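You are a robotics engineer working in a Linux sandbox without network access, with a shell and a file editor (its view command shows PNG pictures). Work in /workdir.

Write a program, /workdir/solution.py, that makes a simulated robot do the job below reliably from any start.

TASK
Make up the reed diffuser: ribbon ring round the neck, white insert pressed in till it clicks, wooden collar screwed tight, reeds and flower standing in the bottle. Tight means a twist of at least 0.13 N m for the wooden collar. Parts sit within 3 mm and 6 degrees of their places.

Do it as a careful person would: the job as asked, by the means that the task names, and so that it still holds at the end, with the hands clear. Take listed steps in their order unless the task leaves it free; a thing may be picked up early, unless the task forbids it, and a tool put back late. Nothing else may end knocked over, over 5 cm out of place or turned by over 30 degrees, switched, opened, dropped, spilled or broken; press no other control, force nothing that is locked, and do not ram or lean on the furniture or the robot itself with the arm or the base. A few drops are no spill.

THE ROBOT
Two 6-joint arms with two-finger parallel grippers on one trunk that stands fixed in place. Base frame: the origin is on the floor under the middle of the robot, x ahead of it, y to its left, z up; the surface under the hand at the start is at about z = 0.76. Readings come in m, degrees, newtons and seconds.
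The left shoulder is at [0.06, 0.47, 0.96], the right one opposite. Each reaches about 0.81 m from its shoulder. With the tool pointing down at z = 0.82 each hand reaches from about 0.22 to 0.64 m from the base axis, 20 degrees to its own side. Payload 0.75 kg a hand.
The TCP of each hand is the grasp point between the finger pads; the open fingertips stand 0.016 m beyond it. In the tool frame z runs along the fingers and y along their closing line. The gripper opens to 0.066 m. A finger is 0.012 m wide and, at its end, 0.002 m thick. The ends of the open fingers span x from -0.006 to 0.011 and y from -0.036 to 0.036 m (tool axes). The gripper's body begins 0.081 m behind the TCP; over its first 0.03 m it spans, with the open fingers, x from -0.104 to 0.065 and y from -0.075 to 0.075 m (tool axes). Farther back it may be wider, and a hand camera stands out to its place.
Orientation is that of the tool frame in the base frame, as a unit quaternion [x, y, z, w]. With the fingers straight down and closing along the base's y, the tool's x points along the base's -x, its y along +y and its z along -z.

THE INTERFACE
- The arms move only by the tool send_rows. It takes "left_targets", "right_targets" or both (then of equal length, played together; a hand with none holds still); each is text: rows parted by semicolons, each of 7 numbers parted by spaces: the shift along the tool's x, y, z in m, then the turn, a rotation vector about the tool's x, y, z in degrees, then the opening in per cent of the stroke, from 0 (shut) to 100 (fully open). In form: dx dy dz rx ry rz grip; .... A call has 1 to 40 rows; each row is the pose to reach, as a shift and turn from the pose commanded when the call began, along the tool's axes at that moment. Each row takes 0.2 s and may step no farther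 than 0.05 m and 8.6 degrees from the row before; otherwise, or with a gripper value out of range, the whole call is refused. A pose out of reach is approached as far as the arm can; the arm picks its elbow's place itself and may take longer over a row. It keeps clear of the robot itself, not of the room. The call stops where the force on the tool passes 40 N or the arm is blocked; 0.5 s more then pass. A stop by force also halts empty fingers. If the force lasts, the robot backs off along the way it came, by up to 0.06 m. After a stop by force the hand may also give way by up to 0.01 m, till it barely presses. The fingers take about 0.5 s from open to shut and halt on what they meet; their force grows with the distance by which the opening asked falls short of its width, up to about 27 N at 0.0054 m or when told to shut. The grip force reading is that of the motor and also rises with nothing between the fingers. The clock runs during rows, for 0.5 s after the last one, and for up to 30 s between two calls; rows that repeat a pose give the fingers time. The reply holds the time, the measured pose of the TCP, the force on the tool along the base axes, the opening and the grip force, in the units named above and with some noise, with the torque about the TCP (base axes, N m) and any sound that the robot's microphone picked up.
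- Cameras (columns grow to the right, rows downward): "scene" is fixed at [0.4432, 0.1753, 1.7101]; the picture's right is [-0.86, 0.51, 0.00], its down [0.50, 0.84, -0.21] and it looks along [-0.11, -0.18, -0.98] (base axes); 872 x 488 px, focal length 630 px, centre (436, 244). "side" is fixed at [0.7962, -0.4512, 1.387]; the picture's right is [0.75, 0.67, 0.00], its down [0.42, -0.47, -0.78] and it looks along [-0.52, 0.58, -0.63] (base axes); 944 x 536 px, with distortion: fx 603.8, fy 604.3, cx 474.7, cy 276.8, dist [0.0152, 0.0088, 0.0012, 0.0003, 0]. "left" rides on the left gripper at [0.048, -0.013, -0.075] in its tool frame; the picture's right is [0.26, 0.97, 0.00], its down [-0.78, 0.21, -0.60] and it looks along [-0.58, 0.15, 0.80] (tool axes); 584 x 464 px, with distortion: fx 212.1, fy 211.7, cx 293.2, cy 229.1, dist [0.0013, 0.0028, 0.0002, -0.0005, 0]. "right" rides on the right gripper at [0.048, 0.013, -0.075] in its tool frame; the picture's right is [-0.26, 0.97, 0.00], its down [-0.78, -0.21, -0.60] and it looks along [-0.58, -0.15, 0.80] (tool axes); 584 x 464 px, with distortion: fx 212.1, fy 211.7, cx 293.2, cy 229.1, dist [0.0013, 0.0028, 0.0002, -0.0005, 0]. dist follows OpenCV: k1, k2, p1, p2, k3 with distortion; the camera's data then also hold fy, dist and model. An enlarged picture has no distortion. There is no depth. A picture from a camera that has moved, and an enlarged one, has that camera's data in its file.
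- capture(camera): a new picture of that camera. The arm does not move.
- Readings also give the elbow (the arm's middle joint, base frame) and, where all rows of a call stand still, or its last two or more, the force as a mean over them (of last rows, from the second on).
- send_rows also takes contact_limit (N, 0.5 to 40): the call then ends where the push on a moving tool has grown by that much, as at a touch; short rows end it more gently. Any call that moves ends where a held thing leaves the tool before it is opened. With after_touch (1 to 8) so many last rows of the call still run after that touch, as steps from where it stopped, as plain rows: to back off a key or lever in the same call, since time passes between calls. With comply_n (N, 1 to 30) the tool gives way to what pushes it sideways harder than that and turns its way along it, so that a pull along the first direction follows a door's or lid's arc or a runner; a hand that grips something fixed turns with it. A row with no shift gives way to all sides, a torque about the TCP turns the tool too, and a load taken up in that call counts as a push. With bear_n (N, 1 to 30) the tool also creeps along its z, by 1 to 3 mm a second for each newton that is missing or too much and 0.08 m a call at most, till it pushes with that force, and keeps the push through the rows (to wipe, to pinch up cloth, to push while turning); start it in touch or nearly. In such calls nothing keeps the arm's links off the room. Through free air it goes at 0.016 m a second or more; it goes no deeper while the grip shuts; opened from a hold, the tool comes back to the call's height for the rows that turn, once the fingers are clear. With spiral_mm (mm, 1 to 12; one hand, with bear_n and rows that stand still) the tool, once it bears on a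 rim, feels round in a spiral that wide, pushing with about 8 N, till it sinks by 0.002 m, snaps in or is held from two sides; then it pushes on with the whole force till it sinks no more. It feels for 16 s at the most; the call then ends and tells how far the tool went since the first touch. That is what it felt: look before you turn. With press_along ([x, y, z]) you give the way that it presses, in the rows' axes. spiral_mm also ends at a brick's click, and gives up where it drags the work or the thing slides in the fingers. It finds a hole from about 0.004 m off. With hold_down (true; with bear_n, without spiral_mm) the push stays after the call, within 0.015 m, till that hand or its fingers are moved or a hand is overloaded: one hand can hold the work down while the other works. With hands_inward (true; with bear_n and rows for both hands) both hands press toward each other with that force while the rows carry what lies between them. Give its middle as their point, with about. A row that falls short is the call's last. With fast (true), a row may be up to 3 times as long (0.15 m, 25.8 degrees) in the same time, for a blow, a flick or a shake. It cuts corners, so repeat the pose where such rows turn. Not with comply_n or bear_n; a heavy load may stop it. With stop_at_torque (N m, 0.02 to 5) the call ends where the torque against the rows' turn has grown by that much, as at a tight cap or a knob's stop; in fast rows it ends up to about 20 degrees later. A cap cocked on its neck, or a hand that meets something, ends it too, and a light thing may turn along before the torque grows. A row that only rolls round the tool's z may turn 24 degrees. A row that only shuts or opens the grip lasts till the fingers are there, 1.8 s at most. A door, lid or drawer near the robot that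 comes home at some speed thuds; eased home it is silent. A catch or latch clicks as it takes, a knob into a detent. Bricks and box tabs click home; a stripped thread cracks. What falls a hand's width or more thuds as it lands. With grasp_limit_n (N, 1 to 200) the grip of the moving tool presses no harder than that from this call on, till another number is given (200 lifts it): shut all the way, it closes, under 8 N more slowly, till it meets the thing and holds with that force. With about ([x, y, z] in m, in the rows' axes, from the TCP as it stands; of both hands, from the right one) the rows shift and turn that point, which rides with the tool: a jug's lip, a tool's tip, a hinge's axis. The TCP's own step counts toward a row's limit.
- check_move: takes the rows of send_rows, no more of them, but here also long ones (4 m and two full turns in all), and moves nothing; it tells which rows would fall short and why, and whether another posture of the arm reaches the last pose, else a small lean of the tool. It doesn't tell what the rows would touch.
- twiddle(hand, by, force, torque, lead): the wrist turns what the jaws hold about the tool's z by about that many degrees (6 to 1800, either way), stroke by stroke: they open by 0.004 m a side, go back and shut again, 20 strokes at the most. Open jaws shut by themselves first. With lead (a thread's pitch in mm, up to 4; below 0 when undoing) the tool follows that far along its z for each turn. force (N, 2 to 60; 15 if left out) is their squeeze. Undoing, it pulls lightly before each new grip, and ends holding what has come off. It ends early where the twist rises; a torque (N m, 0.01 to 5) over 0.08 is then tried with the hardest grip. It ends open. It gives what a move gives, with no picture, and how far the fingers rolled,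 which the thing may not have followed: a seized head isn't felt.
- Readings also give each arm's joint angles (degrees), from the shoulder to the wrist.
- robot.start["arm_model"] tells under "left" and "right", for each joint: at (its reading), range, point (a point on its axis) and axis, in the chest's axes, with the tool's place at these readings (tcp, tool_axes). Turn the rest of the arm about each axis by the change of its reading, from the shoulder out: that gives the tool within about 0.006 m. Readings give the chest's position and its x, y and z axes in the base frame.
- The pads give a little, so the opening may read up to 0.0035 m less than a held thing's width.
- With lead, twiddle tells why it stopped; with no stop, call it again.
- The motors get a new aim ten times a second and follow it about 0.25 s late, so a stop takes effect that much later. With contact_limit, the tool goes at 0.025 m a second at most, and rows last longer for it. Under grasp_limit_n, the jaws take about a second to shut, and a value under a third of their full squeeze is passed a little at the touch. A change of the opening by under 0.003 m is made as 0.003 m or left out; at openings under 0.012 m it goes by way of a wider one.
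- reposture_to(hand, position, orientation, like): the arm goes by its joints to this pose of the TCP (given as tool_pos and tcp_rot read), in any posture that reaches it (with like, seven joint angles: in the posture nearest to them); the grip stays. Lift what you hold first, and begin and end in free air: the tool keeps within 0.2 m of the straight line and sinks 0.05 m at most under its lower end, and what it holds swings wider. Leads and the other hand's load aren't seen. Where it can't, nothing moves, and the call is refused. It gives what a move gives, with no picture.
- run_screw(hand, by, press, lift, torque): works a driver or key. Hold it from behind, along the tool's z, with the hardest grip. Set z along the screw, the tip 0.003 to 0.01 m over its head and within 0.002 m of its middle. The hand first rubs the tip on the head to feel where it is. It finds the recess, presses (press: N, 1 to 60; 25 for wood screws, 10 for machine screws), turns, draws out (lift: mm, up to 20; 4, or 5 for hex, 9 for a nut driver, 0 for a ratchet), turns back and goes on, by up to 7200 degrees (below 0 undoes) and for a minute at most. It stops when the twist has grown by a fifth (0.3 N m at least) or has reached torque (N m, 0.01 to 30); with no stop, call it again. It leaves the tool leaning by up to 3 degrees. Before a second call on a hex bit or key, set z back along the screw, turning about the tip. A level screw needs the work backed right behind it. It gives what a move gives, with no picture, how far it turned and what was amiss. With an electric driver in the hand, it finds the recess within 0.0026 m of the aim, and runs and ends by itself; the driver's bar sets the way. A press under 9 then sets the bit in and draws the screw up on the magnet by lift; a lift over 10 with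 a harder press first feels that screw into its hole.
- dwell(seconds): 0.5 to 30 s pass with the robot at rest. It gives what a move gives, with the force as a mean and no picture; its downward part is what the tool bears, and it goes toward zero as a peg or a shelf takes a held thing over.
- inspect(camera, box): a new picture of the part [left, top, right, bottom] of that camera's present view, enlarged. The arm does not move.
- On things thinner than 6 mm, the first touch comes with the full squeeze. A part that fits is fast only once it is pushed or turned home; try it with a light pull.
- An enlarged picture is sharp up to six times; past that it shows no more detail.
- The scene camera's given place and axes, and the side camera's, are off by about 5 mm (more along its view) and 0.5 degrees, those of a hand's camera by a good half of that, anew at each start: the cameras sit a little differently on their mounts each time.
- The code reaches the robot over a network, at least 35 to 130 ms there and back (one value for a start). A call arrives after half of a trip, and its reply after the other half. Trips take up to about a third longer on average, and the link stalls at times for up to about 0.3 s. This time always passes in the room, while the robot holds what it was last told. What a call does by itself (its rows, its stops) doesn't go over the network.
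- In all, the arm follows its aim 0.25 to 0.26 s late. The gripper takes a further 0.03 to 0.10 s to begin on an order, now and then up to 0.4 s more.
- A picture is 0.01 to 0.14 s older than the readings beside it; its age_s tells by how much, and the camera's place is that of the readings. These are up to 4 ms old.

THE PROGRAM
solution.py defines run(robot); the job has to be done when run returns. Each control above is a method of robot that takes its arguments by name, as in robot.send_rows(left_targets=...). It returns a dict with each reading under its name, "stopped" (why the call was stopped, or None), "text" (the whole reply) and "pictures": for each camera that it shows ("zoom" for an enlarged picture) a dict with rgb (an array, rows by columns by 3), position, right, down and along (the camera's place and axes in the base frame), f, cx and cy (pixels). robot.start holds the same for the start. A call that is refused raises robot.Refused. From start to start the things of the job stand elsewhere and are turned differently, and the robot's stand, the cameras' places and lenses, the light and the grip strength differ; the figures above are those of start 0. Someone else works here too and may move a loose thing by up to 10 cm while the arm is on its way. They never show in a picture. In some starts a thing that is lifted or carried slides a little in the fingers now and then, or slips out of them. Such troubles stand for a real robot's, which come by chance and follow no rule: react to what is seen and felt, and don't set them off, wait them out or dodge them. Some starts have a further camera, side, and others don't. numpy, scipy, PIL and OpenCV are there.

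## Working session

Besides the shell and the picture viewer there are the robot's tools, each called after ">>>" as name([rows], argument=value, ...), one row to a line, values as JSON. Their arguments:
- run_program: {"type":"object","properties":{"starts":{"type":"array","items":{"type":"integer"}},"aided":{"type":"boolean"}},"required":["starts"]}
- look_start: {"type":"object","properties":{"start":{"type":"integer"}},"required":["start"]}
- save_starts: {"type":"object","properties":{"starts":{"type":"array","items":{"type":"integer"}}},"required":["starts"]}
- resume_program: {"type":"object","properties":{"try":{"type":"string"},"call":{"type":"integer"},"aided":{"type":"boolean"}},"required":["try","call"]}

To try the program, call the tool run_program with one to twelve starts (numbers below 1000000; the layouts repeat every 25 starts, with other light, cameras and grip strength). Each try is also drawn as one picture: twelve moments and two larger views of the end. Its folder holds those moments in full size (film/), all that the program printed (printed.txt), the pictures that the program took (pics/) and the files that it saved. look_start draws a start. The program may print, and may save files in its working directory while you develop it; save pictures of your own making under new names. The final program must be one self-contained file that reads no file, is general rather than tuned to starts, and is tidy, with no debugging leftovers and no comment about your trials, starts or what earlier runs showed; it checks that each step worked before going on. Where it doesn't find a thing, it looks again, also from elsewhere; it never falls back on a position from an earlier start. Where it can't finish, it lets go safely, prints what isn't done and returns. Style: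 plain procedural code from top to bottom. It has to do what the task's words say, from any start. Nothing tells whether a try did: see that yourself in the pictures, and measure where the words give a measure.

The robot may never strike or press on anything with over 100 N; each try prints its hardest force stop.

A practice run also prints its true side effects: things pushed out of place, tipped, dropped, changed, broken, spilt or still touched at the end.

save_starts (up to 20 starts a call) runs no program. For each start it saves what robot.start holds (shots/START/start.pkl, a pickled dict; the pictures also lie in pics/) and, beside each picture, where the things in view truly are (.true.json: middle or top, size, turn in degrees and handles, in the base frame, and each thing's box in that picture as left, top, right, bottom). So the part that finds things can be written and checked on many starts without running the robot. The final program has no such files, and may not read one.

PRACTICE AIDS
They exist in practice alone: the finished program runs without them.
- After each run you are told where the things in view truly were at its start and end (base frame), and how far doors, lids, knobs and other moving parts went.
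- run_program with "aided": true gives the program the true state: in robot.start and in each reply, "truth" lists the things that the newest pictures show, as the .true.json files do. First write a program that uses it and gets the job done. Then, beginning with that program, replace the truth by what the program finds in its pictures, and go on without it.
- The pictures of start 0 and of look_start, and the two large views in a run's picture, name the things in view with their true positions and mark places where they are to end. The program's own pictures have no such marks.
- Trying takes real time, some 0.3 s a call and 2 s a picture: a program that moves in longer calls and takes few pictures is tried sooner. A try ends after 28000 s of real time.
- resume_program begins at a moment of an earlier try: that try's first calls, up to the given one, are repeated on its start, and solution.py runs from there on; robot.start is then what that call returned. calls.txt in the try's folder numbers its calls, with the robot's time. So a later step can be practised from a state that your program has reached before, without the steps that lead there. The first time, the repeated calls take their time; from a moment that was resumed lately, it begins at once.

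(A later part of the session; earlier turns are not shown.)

View /workdir/v/a.png

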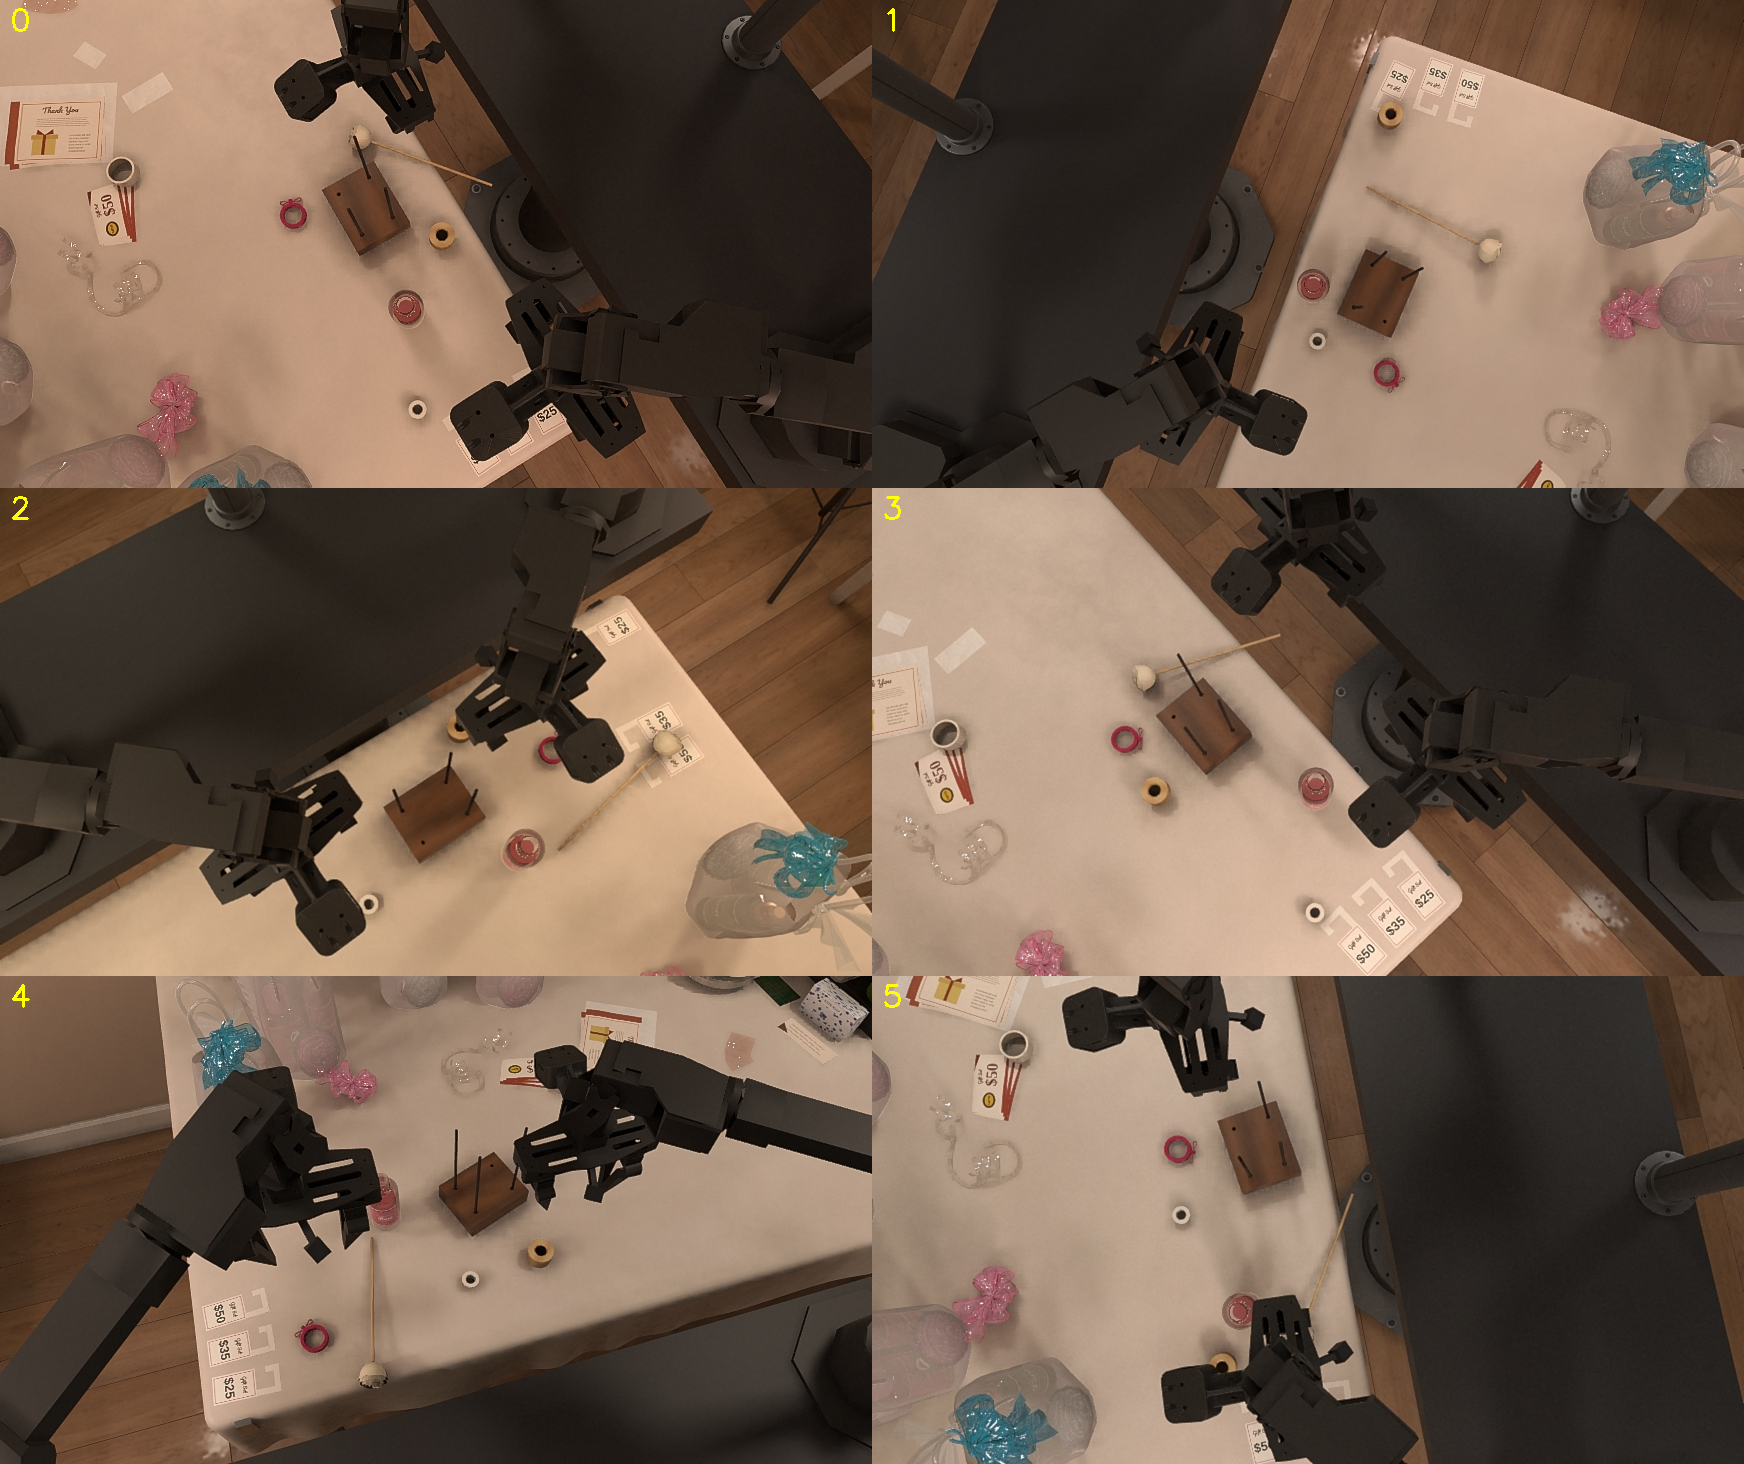

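View /workdir/v/b.png

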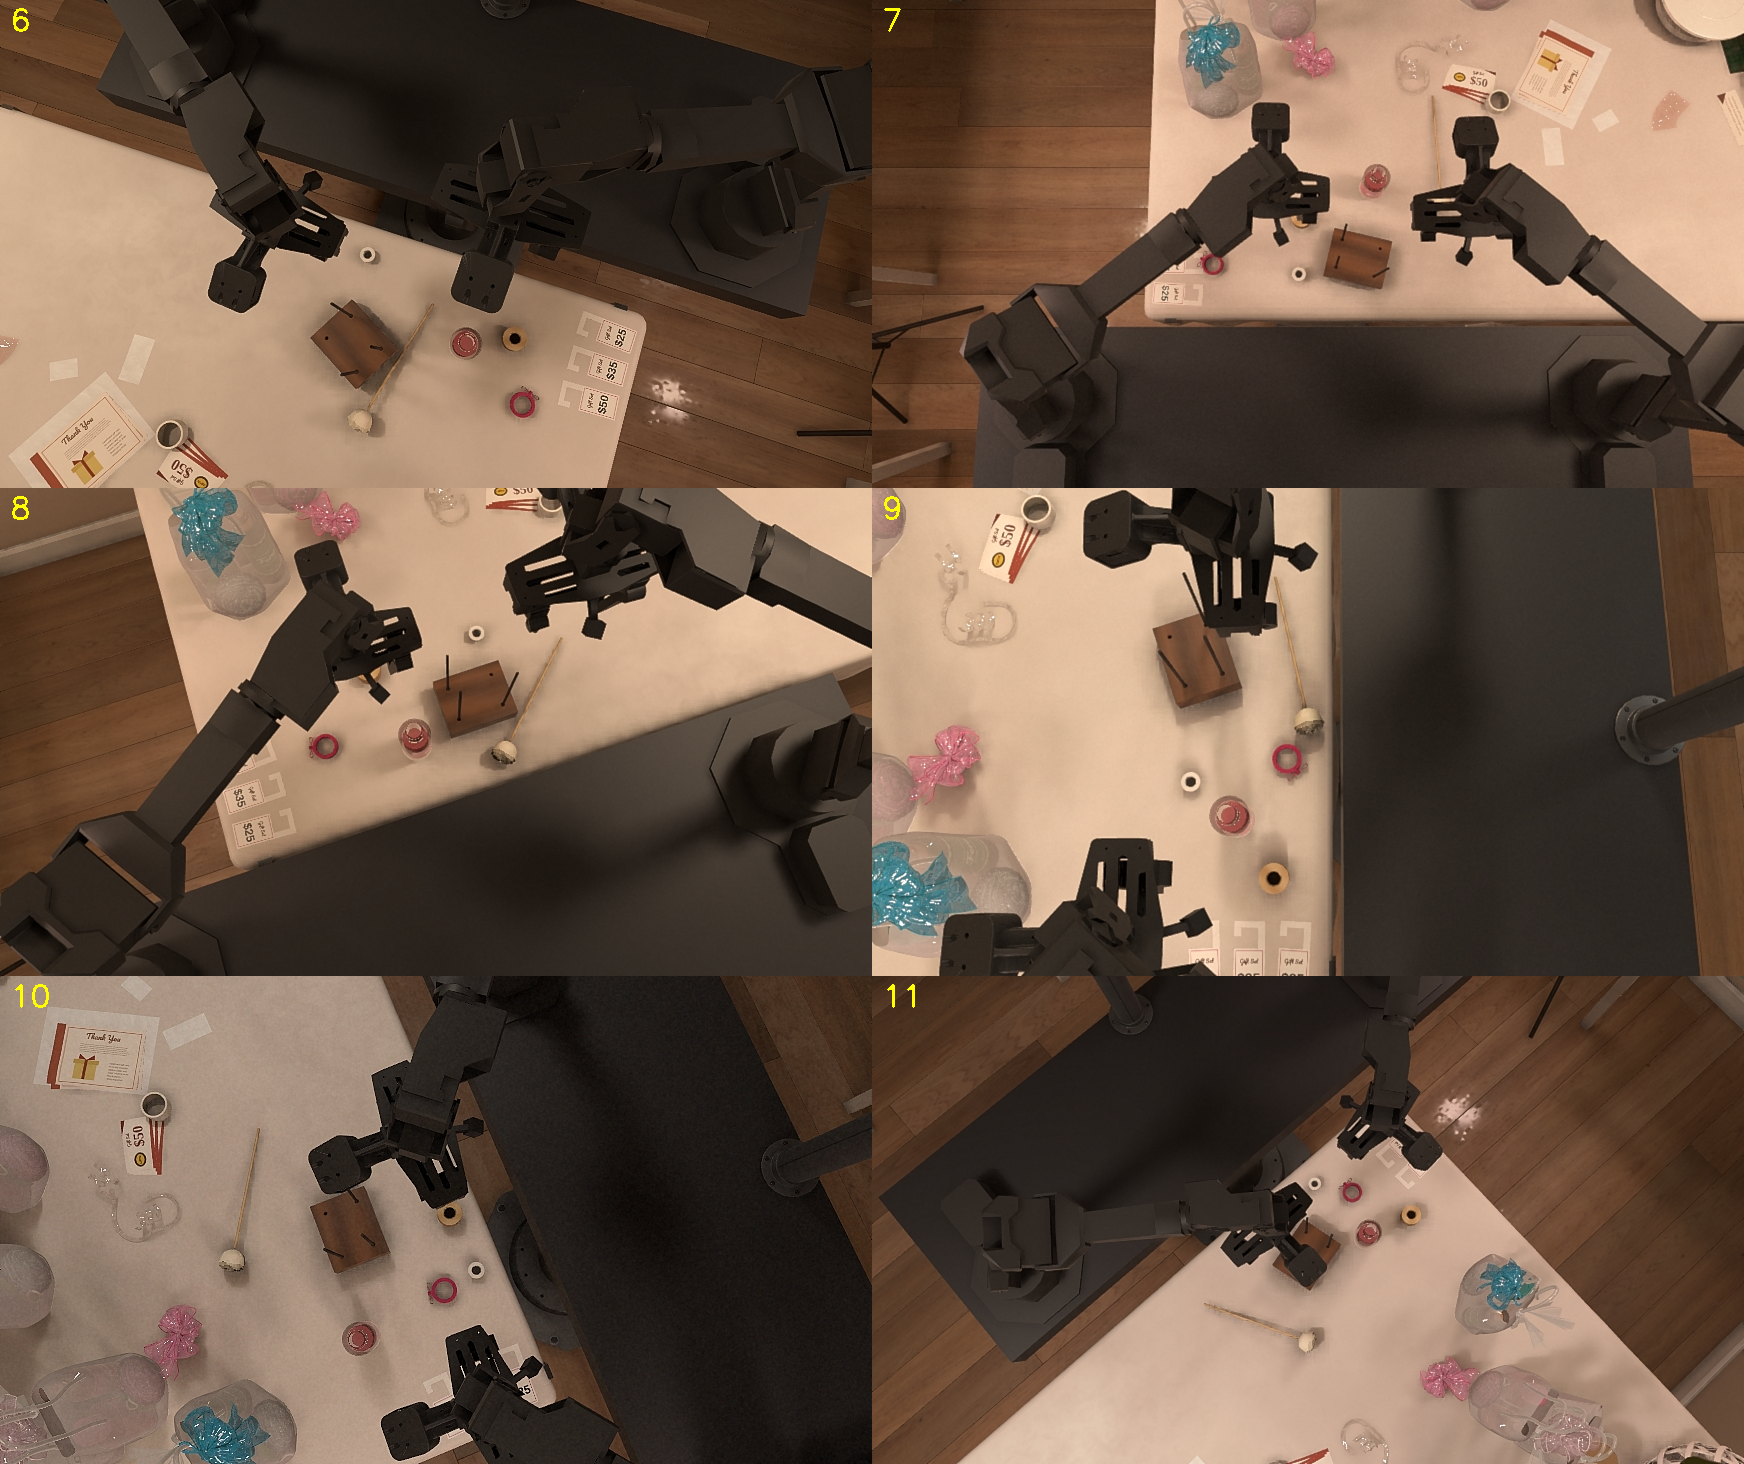

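```bash
cd /workdir; cat > summ.py <<'E'
import pickle, json, glob, os, numpy as np
for s in sorted(map(int,os.listdir('shots'))):
    st=pickle.load(open(f'shots/{s}/start.pkl','rb'))
    T={}
    for f in glob.glob(f'shots/{s}/pics/*.true.json'):
        for t in json.load(open(f))['things']:
            if 'size' not in t: 
                continue
            T[(t['name'],tuple(t['centre']))]=t
    print('==',s,'side' in list(st['pictures']),'L',np.round(st['left_tool_pos'],2),'R',np.round(st['right_tool_pos'],2), 'scene', np.round(st['pictures']['scene']['position'],2), st['pictures']['scene']['f'], st['arm_model']['left']['point'][1], st['arm_model']['right']['point'][1])
    o=''
    for k,t in sorted(T.items()):
        if 'tag' in k[0] or 'gift' in k[0] or 'cap' in k[0] or k[0]=='reed': continue
        o+=f" {t['name'].split()[-1]} {t['centre'][:2]}"+(f" y{t['yaw']} t{t['tilt']}" if 'flower' in k[0] or 'block' in k[0] else '')
    print(o, sum(k[0]=='reed' for k in T))
E
python3 summ.py; grep -l -v size shots/6/pics/*.true.json; python3 -c "
import json,glob
for f in glob.glob('shots/*/pics/*scene.true.json'):
    for t in json.load(open(f))['things']:
        if 'size' not in t: print(f,t)
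"
```

```text
== 0 True L [0.34 0.24 1.08] R [ 0.33 -0.12  1.01] scene [0.44 0.18 1.71] 630.5 [0.06, 0.47, 0.0] [0.06, -0.47, 0.0]
 bottle [0.439, 0.083] insert [0.497, 0.21] block [0.415, -0.085] y-90.0 t0 ring [0.516, -0.139] flower [0.302, -0.114] y39.0 t82 collar [0.338, 0.009] 3
== 1 True L [0.35 0.7  1.07] R [ 0.3  -0.19  1.09] scene [ 0.38 -0.1   1.83] 670.4 [0.06, 0.47, 0.0] [0.06, -0.47, 0.0]
 bottle [0.372, -0.045] insert [0.408, -0.12] block [0.471, -0.018] y-94.0 t0 ring [0.529, -0.132] flower [0.514, 0.122] y81.0 t85 collar [0.395, 0.261] 3
== 2 True L [0.33 0.14 1.01] R [ 0.32 -0.14  1.01] scene [ 0.46 -0.07  1.7 ] 670.4 [0.06, 0.47, 0.0] [0.06, -0.47, 0.0]
 bottle [0.442, 0.08] insert [0.391, -0.13] block [0.335, 0.01] y-89.0 t0 ring [0.345, 0.209] flower [0.446, 0.246] y-168.0 t86 collar [0.249, 0.109] 3
== 3 True L [0.32 0.14 1.04] R [ 0.27 -0.09  1.07] scene [0.51 0.15 1.72] 652.8 [0.06, 0.47, 0.0] [0.06, -0.47, 0.0]
 bottle [0.407, 0.048] insert [0.518, 0.173] block [0.465, -0.135] y-90.0 t0 ring [0.565, -0.2] flower [0.391, -0.219] y70.0 t84 collar [0.58, -0.107] 3
== 4 True L [0.31 0.18 1.1 ] R [ 0.33 -0.12  1.01] scene [0.04 0.13 1.63] 621.5 [0.06, 0.47, 0.0] [0.06, -0.47, 0.0]
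 bottle [0.489, 0.086] insert [0.348, -0.01] block [0.48, -0.072] y-70.0 t0 ring [0.327, 0.234] roll [0.661, -0.28] flower [0.346, 0.141] y-101.0 t86 collar [0.359, -0.124] 3
== 5 True L [0.33 0.13 1.01] R [ 0.35 -0.23  1.04] scene [0.29 0.04 1.74] 670.4 [0.06, 0.47, 0.0] [0.06, -0.47, 0.0]
 bottle [0.392, 0.064] insert [0.461, -0.086] pouf [0.646, 0.167] block [0.331, -0.161] y-81.0 t0 ring [0.448, -0.183] flower [0.269, 0.028] y151.0 t84 collar [0.438, 0.139] 3
== 6 True L [0.26 0.12 1.09] R [ 0.33 -0.13  1.01] scene [0.43 0.08 1.72] 565.8 [0.06, 0.47, 0.0] [0.06, -0.47, 0.0]
 bottle [0.383, 0.117] insert [0.291, -0.083] block [0.437, -0.051] y-118.0 t0 ring [0.44, 0.237] roll [0.661, -0.28] flower [0.448, 0.022] y77.0 t85 collar [0.348, 0.192] 3
== 7 True L [0.34 0.09 1.03] R [ 0.31 -0.16  1.05] scene [0.19 0.04 1.81] 561.3 [0.06, 0.47, 0.0] [0.06, -0.47, 0.0]
 bottle [0.44, -0.081] insert [0.274, 0.059] block [0.302, -0.05] y-103.0 t0 ring [0.294, 0.225] flower [0.51, -0.207] y-88.0 t85 collar [0.381, 0.054] 3
== 8 True L [0.35 0.07 1.01] R [ 0.31 -0.17  1.11] scene [0.1  0.04 1.71] 605.0 [0.06, 0.47, 0.0] [0.06, -0.47, 0.0]
 bottle [0.285, 0.021] insert [0.429, -0.13] pouf [0.596, 0.217] block [0.323, -0.089] y-90.0 t0 ring [0.331, 0.162] flower [0.298, -0.178] y-135.0 t85 collar [0.425, 0.057] 3
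== 9 True L [0.35 0.22 1.07] R [ 0.27 -0.09  1.07] scene [0.22 0.16 1.67] 670.4 [0.06, 0.47, 0.0] [0.06, -0.47, 0.0]
 bottle [0.315, 0.109] insert [0.377, 0.06] block [0.372, -0.109] y-71.0 t0 ring [0.247, 0.03] flower [0.243, -0.12] y-168.0 t85 collar [0.264, 0.185] 3
== 10 True L [0.34 0.1  1.01] R [ 0.3  -0.18  1.07] scene [ 0.36 -0.    1.82] 670.4 [0.06, 0.47, 0.0] [0.06, -0.47, 0.0]
 bottle [0.481, -0.008] insert [0.282, -0.038] pouf [0.646, 0.067] block [0.441, -0.171] y-91.0 t0 ring [0.343, -0.029] flower [0.579, -0.283] y151.0 t85 collar [0.287, -0.136] 3
== 11 True L [0.32 0.15 1.01] R [ 0.34 -0.1   1.03] scene [ 0.49 -0.15  2.11] 670.4 [0.06, 0.47, 0.0] [0.06, -0.47, 0.0]
 bottle [0.439, 0.058] insert [0.289, 0.054] pouf [0.646, 0.167] block [0.388, -0.056] y-76.0 t0 ring [0.349, 0.101] flower [0.426, -0.216] y118.0 t85 collar [0.467, 0.155] 3
== 12 True L [0.33 0.13 1.01] R [ 0.33 -0.13  1.03] scene [0.33 0.16 2.06] 670.4 [0.06, 0.47, 0.0] [0.06, -0.47, 0.0]
 bottle [0.358, 0.033] insert [0.432, 0.021] block [0.312, -0.082] y-87.0 t0 ring [0.425, -0.094] flower [0.335, -0.2] y-87.0 t86 collar [0.417, 0.13] 3
== 13 True L [0.35 0.06 1.01] R [ 0.37 -0.2   1.01] scene [0.03 0.19 1.97] 670.4 [0.06, 0.47, 0.0] [0.06, -0.47, 0.0]
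 bottle [0.358, 0.054] insert [0.41, -0.108] block [0.326, -0.146] y-92.0 t0 ring [0.392, -0.039] flower [0.226, -0.176] y12.0 t86 collar [0.256, 0.082] 3
== 14 True L [0.26 0.12 1.08] R [ 0.31 -0.18  1.11] scene [0.44 0.07 1.68] 630.2 [0.06, 0.47, 0.0] [0.06, -0.47, 0.0]
 bottle [0.464, 0.028] insert [0.402, 0.109] block [0.384, -0.165] y-93.0 t0 ring [0.473, 0.098] flower [0.332, -0.033] y-42.0 t86 collar [0.488, -0.085] 3
== 15 True L [0.3  0.29 1.14] R [ 0.34 -0.07  1.01] scene [ 0.25 -0.11  1.66] 670.4 [0.06, 0.47, 0.0] [0.06, -0.47, 0.0]
 bottle [0.371, 0.121] insert [0.576, 0.146] block [0.461, 0.085] y-86.0 t0 ring [0.371, 0.237] flower [0.464, 0.299] y-165.0 t85 collar [0.566, 0.067] 3
== 16 True L [0.36 0.22 1.01] R [ 0.27 -0.09  1.06] scene [0.1  0.18 1.69] 667.7 [0.06, 0.47, 0.0] [0.06, -0.47, 0.0]
 bottle [0.321, 0.096] insert [0.474, -0.073] pouf [0.696, 0.317] block [0.387, -0.029] y-101.0 t0 ring [0.317, 0.227] flower [0.446, 0.123] y-153.0 t85 collar [0.499, 0.125] 3
== 17 True L [0.33 0.14 1.01] R [ 0.34 -0.1   1.04] scene [0.14 0.07 1.76] 560.7 [0.06, 0.47, 0.0] [0.06, -0.47, 0.0]
 bottle [0.27, 0.05] insert [0.394, 0.038] pouf [0.646, 0.167] block [0.382, -0.082] y-104.0 t0 ring [0.471, 0.111] flower [0.399, -0.288] y70.0 t85 collar [0.447, 0.042] 3
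== 18 True L [0.34 0.1  1.01] R [ 0.27 -0.1   1.06] scene [0.49 0.03 2.07] 670.4 [0.06, 0.47, 0.0] [0.06, -0.47, 0.0]
 bottle [0.542, -0.044] insert [0.343, -0.093] block [0.372, 0.015] y-93.0 t0 ring [0.462, 0.237] flower [0.547, 0.148] y167.0 t85 collar [0.458, 0.151] 3
== 19 True L [0.34 0.1  1.01] R [ 0.32 -0.15  1.04] scene [ 0.51 -0.17  1.75] 546.3 [0.06, 0.47, 0.0] [0.06, -0.47, 0.0]
 bottle [0.519, -0.043] insert [0.527, 0.034] pouf [0.696, 0.117] block [0.423, -0.156] y-97.0 t0 ring [0.336, -0.283] flower [0.506, -0.267] y163.0 t85 collar [0.42, -0.003] 3
shots/6/pics/000_scene.true.json {'name': 'tape backing', 'centre': [0.574, -0.386, 0.76], 'corners': [[0.613, -0.402, 0.76], [0.61, -0.366, 0.76], [0.536, -0.37, 0.76], [0.538, -0.406, 0.76]], 'top_z': 0.76, 'own_corners': [[0.61, -0.366, 0.76], [0.536, -0.37, 0.76], [0.538, -0.406, 0.76], [0.613, -0.402, 0.76]], 'lies_open': 1.0, 'box': [118, 334, 155, 385]}
```

```bash
cd /workdir; cat > solution.py <<'E'
import numpy as np, json
def proj(p, X):
    d=np.array(X)-p['position']
    z=d@p['along']
    return p['cx']+p['f']*(d@p['right'])/z, p['cy']+p['f']*(d@p['down'])/z, z
def run(robot):
    print([a for a in dir(robot) if not a.startswith('_')])
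    tr=robot.start['truth']
    print(json.dumps(tr)[:3000])
    things = tr['things'] if isinstance(tr,dict) else tr
    for t in things:
        if t['name'] in ('diffuser bottle','ribbon ring','neck insert','wooden collar','wood flower','reed block'):
            for cam in ('side','scene'):
                p=robot.start['pictures'][cam]
                u,v,z=proj(p,t['centre'])
                h=max(t['size'])*0.7*p['f']/z
                h=max(h,30)
                r=robot.inspect(camera=cam,box=[int(u-h),int(v-h),int(u+h),int(v+h)])
                z=r['pictures']['zoom']
                print(t['name'],cam,h,{k:(v.shape if k=='rgb' else v) for k,v in z.items()}, r.get('time_s'))
    print(r['text'])
    print(r.keys())
    r=robot.send_rows(left_targets='0 0 -0.02 0 0 0 100; 0 0 -0.04 0 0 0 100')
    print(r['text']); print(r.keys(), r['pictures'].keys())
    r=robot.dwell(seconds=1)
    print(r['text']); print(r.keys())
    r=robot.check_move(left_targets='0 0 -0.4 0 0 0 100')
    print(r['text']); print(r.keys())
    r=robot.capture(camera='left')
    print(r['text']); print(r.keys())
E
```

```text
(no output)
```

>>> run_program(starts=[0], aided=true)

```text
start 0: the program ran to its end; ended at 4 s after 16 calls; force stops 0; side effects: none; picture: runs/002_start0/film.png
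truly, at the start (base frame, m): diffuser bottle middle [0.439, 0.083, 0.819], turned -46.0 degrees; ribbon ring middle [0.516, -0.139, 0.764], turned -17.0 degrees; reed middle [0.389, -0.047, 0.859], turned -90.0 degrees; reed middle [0.389, -0.123, 0.859], turned -90.0 degrees; reed middle [0.441, -0.047, 0.859], turned -90.0 degrees; wood flower middle [0.302, -0.114, 0.765], turned 39.0 degrees; neck insert middle [0.497, 0.21, 0.766], turned -7.0 degrees; wooden collar middle [0.338, 0.009, 0.772], turned 29.0 degrees; reed block middle [0.415, -0.085, 0.777], turned -90.0 degrees; 25 dollar hang tag middle [0.338, 0.287, 0.76], turned 177.0 degrees; 35 dollar hang tag middle [0.395, 0.287, 0.76], turned 180.0 degrees; 50 dollar hang tag middle [0.452, 0.287, 0.76], turned -177.0 degrees; fern gift bow middle [0.703, 0.191, 0.986], turned -88.0 degrees; fern gift bag front handle middle [0.721, 0.195, 1.003], turned -88.0 degrees; fern gift bag back handle middle [0.767, 0.2, 1.009], turned -90.0 degrees; bottle cap middle [0.744, 0.234, 0.914], turned -83.0 degrees
truly, at the end (base frame, m): diffuser bottle middle [0.439, 0.083, 0.819], turned -46.0 degrees; ribbon ring middle [0.516, -0.139, 0.764], turned -17.0 degrees; reed middle [0.389, -0.047, 0.859], turned -90.0 degrees; reed middle [0.389, -0.123, 0.859], turned -90.0 degrees; reed middle [0.441, -0.047, 0.859], turned -90.0 degrees; wood flower middle [0.302, -0.114, 0.765], turned 39.0 degrees; neck insert middle [0.497, 0.21, 0.766], turned -7.0 degrees; wooden collar middle [0.338, 0.009, 0.772], turned 29.0 degrees; reed block middle [0.415, -0.085, 0.777], turned -90.0 degrees; 25 dollar hang tag middle [0.338, 0.287, 0.76], turned 177.0 degrees; 35 dollar hang tag middle [0.395, 0.287,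 0.76], turned 180.0 degrees; 50 dollar hang tag middle [0.452, 0.287, 0.76], turned -177.0 degrees; fern gift bow middle [0.703, 0.191, 0.986], turned -88.0 degrees; fern gift bag front handle middle [0.721, 0.195, 1.003], turned -88.0 degrees; fern gift bag back handle middle [0.767, 0.2, 1.009], turned -90.0 degrees; bottle cap middle [0.744, 0.234, 0.914], turned -83.0 degrees
 1.2559]
right_tool_pos: [0.3304, -0.1225, 1.0103]
right_tcp_rot: [-0.003, 1.0, -0.006, -0.005]
right_wrist_force: [-1.4, -1.8, -1.3]
right_wrist_torque: [0.1, -0.17, 0.05]
right_opening: 0.0659
right_gripper_force: 0.1
right_joint angles: [52.1, 16.9, 0.0, 76.9, 0.1, 87.2, 51.8]
right_elbow: [0.1491, -0.356, 1.2298]
left joints allow a turn about the tool's z of: [210.0, -130.0]
chest position: [0.0002, -0.0, 0.96]
chest axes: [[1.0, 0.0, 0.0], [0.0, 1.0, 0.0], [0.0, 0.0, 1.0]]
dict_keys(['stopped', 'text', 'time_s', 'left_tool_pos', 'left_tcp_rot', 'left_wrist_force', 'left_wrist_torque', 'left_opening', 'left_gripper_force', 'left_joint angles', 'left_elbow', 'right_tool_pos', 'right_tcp_rot', 'right_wrist_force', 'right_wrist_torque', 'right_opening', 'right_gripper_force', 'right_joint angles', 'right_elbow', "left joints allow a turn about the tool's z of", 'chest position', 'chest axes', 'truth', 'pictures']) dict_keys([])
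time_s: 3.8
left_tool_pos: [0.3436, 0.2372, 1.1159]
left_tcp_rot: [0.001, 1.0, 0.005, -0.005]
left_wrist_force: [-5.8, 4.5, -5.8]
left_mean force: [-5.71, 5.04, -5.47]
left_wrist_torque: [-0.18, -0.15, -0.06]
left_opening: 0.0659
left_gripper_force: 0.1
left_joint angles: [39.4, 3.1, 0.0, 75.5, -0.1, 102.3, 39.2]
left_elbow: [0.1178, 0.422, 1.2559]
right_tool_pos: [0.3304, -0.1225, 1.0104]
right_tcp_rot: [-0.003, 1.0, -0.006, -0.005]
right_wrist_force: [-1.0, -0.8, -1.4]
right_mean force: [-1.74, -1.95, -1.49]
right_wrist_torque: [0.09, -0.16, 0.01]
right_opening: 0.0659
right_gripper_force: 0.1
right_joint angles: [52.1, 16.9, 0.0, 76.9, 0.1, 87.2, 51.8]
right_elbow: [0.1491, -0.356, 1.2298]
chest position: [0.0002, -0.0, 0.96]
chest axes: [[1.0, 0.0, 0.0], [0.0, 1.0, 0.0], [0.0, 0.0, 1.0]]
dict_keys(['stopped', 'text', 'time_s', 'left_tool_pos', 'left_tcp_rot', 'left_wrist_force', 'left_mean force', 'left_wrist_torque', 'left_opening', 'left_gripper_force', 'left_joint angles', 'left_elbow', 'right_tool_pos', 'right_tcp_rot', 'right_wrist_force', 'right_mean force', 'right_wrist_torque', 'right_opening', 'right_gripper_force', 'right_joint angles', 'right_elbow', 'chest position', 'chest axes', 'truth', 'pictures'])
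left hand would fall short: row 1 (row 1: joint 5 at its end (1 is at the shoulder); short by 0.306 m and 0.0 degrees; no clear posture reaches the last pose from here)
dict_keys(['stopped', 'text', 'left hand would fall short', 'truth', 'pictures'])
taken
dict_keys(['stopped', 'text', 'taken', 'truth', 'pictures'])
```

```bash
cd /workdir; ls runs/002_start0 runs/002_start0/pics runs/002_start0/film; cut -c1-420 runs/002_start0/printed.txt | head -40; cat runs/002_start0/calls.txt
```

```text
runs/002_start0:
calls.txt
film
film.png
pics
printed.txt
solution.py

runs/002_start0/film:
00_0s.png
01_0s.png
02_0s.png
03_0s.png
04_0s.png
05_0s.png
06_4s.png
07_4s.png
08_4s.png
09_4s.png
10_4s.png
11_4s.png

runs/002_start0/pics:
000_left.json
000_left.png
000_right.json
000_right.png
000_scene.json
000_scene.png
000_side.json
000_side.png
001_zoom.json
001_zoom.png
002_zoom.json
002_zoom.png
003_zoom.json
003_zoom.png
004_zoom.json
004_zoom.png
005_zoom.json
005_zoom.png
006_zoom.json
006_zoom.png
007_zoom.json
007_zoom.png
008_zoom.json
008_zoom.png
009_zoom.json
009_zoom.png
010_zoom.json
010_zoom.png
011_zoom.json
011_zoom.png
012_zoom.json
012_zoom.png
016_left.json
016_left.png
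['Refused', 'start']
[{"name": "diffuser bottle", "centre": [0.439, 0.083, 0.819], "size": [0.048, 0.048, 0.118], "yaw": -46.0, "tilt": 0, "foot_top_z": [0.76, 0.878]}, {"name": "ribbon ring", "centre": [0.516, -0.139, 0.764], "size": [0.04, 0.046, 0.009], "yaw": -17.0, "tilt": 0, "foot_top_z": [0.76, 0.769]}, {"name": "reed", "centre": [0.389, -0.047, 0.859], "size": [0.004, 0.004, 0.19], "yaw": -90.0, "tilt": 1, "foot_top_z": [0.764, 0
diffuser bottle side 58.542359585095475 {'position': array([ 0.7962, -0.4512,  1.387 ]), 'right': array([0.7464, 0.6655, 0.    ]), 'down': array([ 0.4173, -0.468 , -0.779 ]), 'along': array([-0.5185,  0.5814, -0.627 ]), 'f': 2769.2, 'cx': 184.2, 'cy': 127.5, 'age_s': 0.018, 'rgb': (536, 944, 3)} None
diffuser bottle scene 58.63057820512928 {'position': array([0.4432, 0.1753, 1.7101]), 'right': array([-0.8613,  0.508 ,  0.    ]), 'down': array([ 0.4966,  0.842 , -0.2109]), 'along': array([-0.1071, -0.1816, -0.9775]), 'f': 2629.9, 'cx': 567.4, 'cy': -75.1, 'age_s': 0.047, 'rgb': (488, 872, 3)} None
ribbon ring side 30 {'position': array([ 0.7962, -0.4512,  1.387 ]), 'right': array([0.7464, 0.6655, 0.    ]), 'down': array([ 0.4173, -0.468 , -0.779 ]), 'along': array([-0.5185,  0.5814, -0.627 ]), 'f': 5431.3, 'cx': 487.4, 'cy': -1401.0, 'age_s': 0.028, 'rgb': (536, 944, 3)} None
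ribbon ring scene 30 {'position': array([0.4432, 0.1753, 1.7101]), 'right': array([-0.8613,  0.508 ,  0.    ]), 'down': array([ 0.4966,  0.842 , -0.2109]), 'along': array([-0.1071, -0.1816, -0.9775]), 'f': 5128.3, 'cx': 1607.2, 'cy': 398.5, 'age_s': 0.023, 'rgb': (488, 872, 3)} None
wood flower side 118.42521955578965 {'position': array([ 0.7962, -0.4512,  1.387 ]), 'right': array([0.7464, 0.6655, 0.    ]), 'down': array([ 0.4173, -0.468 , -0.779 ]), 'along': array([-0.5185,  0.5814, -0.627 ]), 'f': 1369.7, 'cx': 707.8, 'cy': 74.4, 'age_s': 0.028, 'rgb': (536, 944, 3)} None
wood flower scene 105.0521049205863 {'position': array([0.4432, 0.1753, 1.7101]), 'right': array([-0.8613,  0.508 ,  0.    ]), 'down': array([ 0.4966,  0.842 , -0.2109]), 'along': array([-0.1071, -0.1816, -0.9775]), 'f': 1465.2, 'cx': 475.5, 'cy': 413.6, 'age_s': 0.033, 'rgb': (488, 872, 3)} None
neck insert side 30 {'position': array([ 0.7962, -0.4512,  1.387 ]), 'right': array([0.7464, 0.6655, 0.    ]), 'down': array([ 0.4173, -0.468 , -0.779 ]), 'along': array([-0.5185,  0.5814, -0.627 ]), 'f': 5401.4, 'cx': -781.5, 'cy': -10.4, 'age_s': 0.047, 'rgb': (536, 944, 3)} None
neck insert scene 30 {'position': array([0.4432, 0.1753, 1.7101]), 'right': array([-0.8613,  0.508 ,  0.    ]), 'down': array([ 0.4966,  0.842 , -0.2109]), 'along': array([-0.1071, -0.1816, -0.9775]), 'f': 5128.3, 'cx': 598.7, 'cy': -1187.5, 'age_s': 0.043, 'rgb': (488, 872, 3)} None
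wooden collar side 30 {'position': array([ 0.7962, -0.4512,  1.387 ]), 'right': array([0.7464, 0.6655, 0.    ]), 'down': array([ 0.4173, -0.468 , -0.779 ]), 'along': array([-0.5185,  0.5814, -0.627 ]), 'f': 5401.4, 'cx': 693.1, 'cy': -162.8, 'age_s': 0.034, 'rgb': (536, 944, 3)} None
wooden collar scene 30 {'position': array([0.4432, 0.1753, 1.7101]), 'right': array([-0.8613,  0.508 ,  0.    ]), 'down': array([ 0.4966,  0.842 , -0.2109]), 'along': array([-0.1071, -0.1816, -0.9775]), 'f': 5128.3, 'cx': 403.5, 'cy': 219.6, 'age_s': 0.043, 'rgb': (488, 872, 3)} None
reed block side 58.626468618725156 {'position': array([ 0.7962, -0.4512,  1.387 ]), 'right': array([0.7464, 0.6655, 0.    ]), 'down': array([ 0.4173, -0.468 , -0.779 ]), 'along': array([-0.5185,  0.5814, -0.627 ]), 'f': 2775.1, 'cx': 617.5, 'cy': -234.9, 'age_s': 0.024, 'rgb': (536, 944, 3)} None
reed block scene 50.44545335004786 {'position': array([0.4432, 0.1753, 1.7101]), 'right': array([-0.8613,  0.508 ,  0.    ]), 'down': array([ 0.4966,  0.842 , -0.2109]), 'along': array([-0.1071, -0.1816, -0.9775]), 'f': 3046.5, 'cx': 781.5, 'cy': 362.4, 'age_s': 0.029, 'rgb': (488, 872, 3)} None
4.83 times; it has an f, cx and cy of its own
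dict_keys(['stopped', 'text', '4.83 times; it has an f, cx and cy of its own', 'truth', 'pictures'])
time_s: 2.3
left_tool_pos: [0.3437, 0.2372, 1.1156]
left_tcp_rot: [0.001, 1.0, 0.004, -0.004]
left_wrist_force: [-6.3, 4.8, -4.2]
left_wrist_torque: [-0.14, -0.08, -0.02]
left_opening: 0.0659
left_gripper_force: 0.0
left_joint angles: [39.4, 3.0, 0.0, 75.6, -0.1, 102.1, 39.2]
left_elbow: [0.1178, 0.422, 1.2559]
right_tool_pos: [0.3304, -0.1225, 1.0103]
right_tcp_rot: [-0.003, 1.0, -0.006, -0.005]
right_wrist_force: [-1.4, -1.8, -1.3]
right_wrist_torque: [0.1, -0.17, 0.05]
right_opening: 0.0659
right_gripper_force: 0.1
right_joint angles: [52.1, 16.9, 0.0, 76.9, 0.1, 87.2, 51.8]
right_elbow: [0.1491, -0.356, 1.2298]
left joints allow a turn about the tool's z of: [210.0, -130.0]
chest position: [0.0002, -0.0, 0.96]
chest axes: [[1.0, 0.0, 0.0], [0.0, 1.0, 0.0], [0.0, 0.0, 1.0]]
dict_keys(['stopped', 'text', 'time_s', 'left_tool_pos', 'left_tcp_rot', 'left_wrist_force', 'left_wrist_torque', 'left_opening', 'left_gripper_force', 'left_joint angles', 'left_elbow', 'right_tool_pos', 'right_tcp_rot', 'right_wrist_force', 'right_wrist_torque', 'right_opening', 'right_gripper_force', 'right_joint angles', 'right_elbow', "left joints allow a turn about the tool's z of", 'chest position', 'chest axe
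time_s: 3.8
left_tool_pos: [0.3436, 0.2372, 1.1159]
left_tcp_rot: [0.001, 1.0, 0.005, -0.005]
1 0.1 s inspect
2 0.2 s inspect
3 0.3 s inspect
4 0.4 s inspect
5 0.5 s inspect
6 0.6 s inspect
7 0.7 s inspect
8 0.8 s inspect
9 0.9 s inspect
10 1.0 s inspect
11 1.1 s inspect
12 1.2 s inspect
13 2.3 s send_rows
14 3.8 s dwell
15 3.9 s check_move
16 4.0 s capture
```

```bash
cd /workdir; python3 -c "
import cv2,numpy as np
ims=[cv2.imread(f'runs/002_start0/pics/{i:03d}_zoom.png') for i in range(1,13)]
o=[]
for im in ims:
    h,w=im.shape[:2]; c=im[:, (w-h)//2:(w+h)//2]; o.append(cv2.resize(c,(480,480)))
cv2.imwrite('v/a.png',np.vstack([np.hstack(o[i:i+4]) for i in range(0,12,4)]))
"
```

```text
(no output)
```

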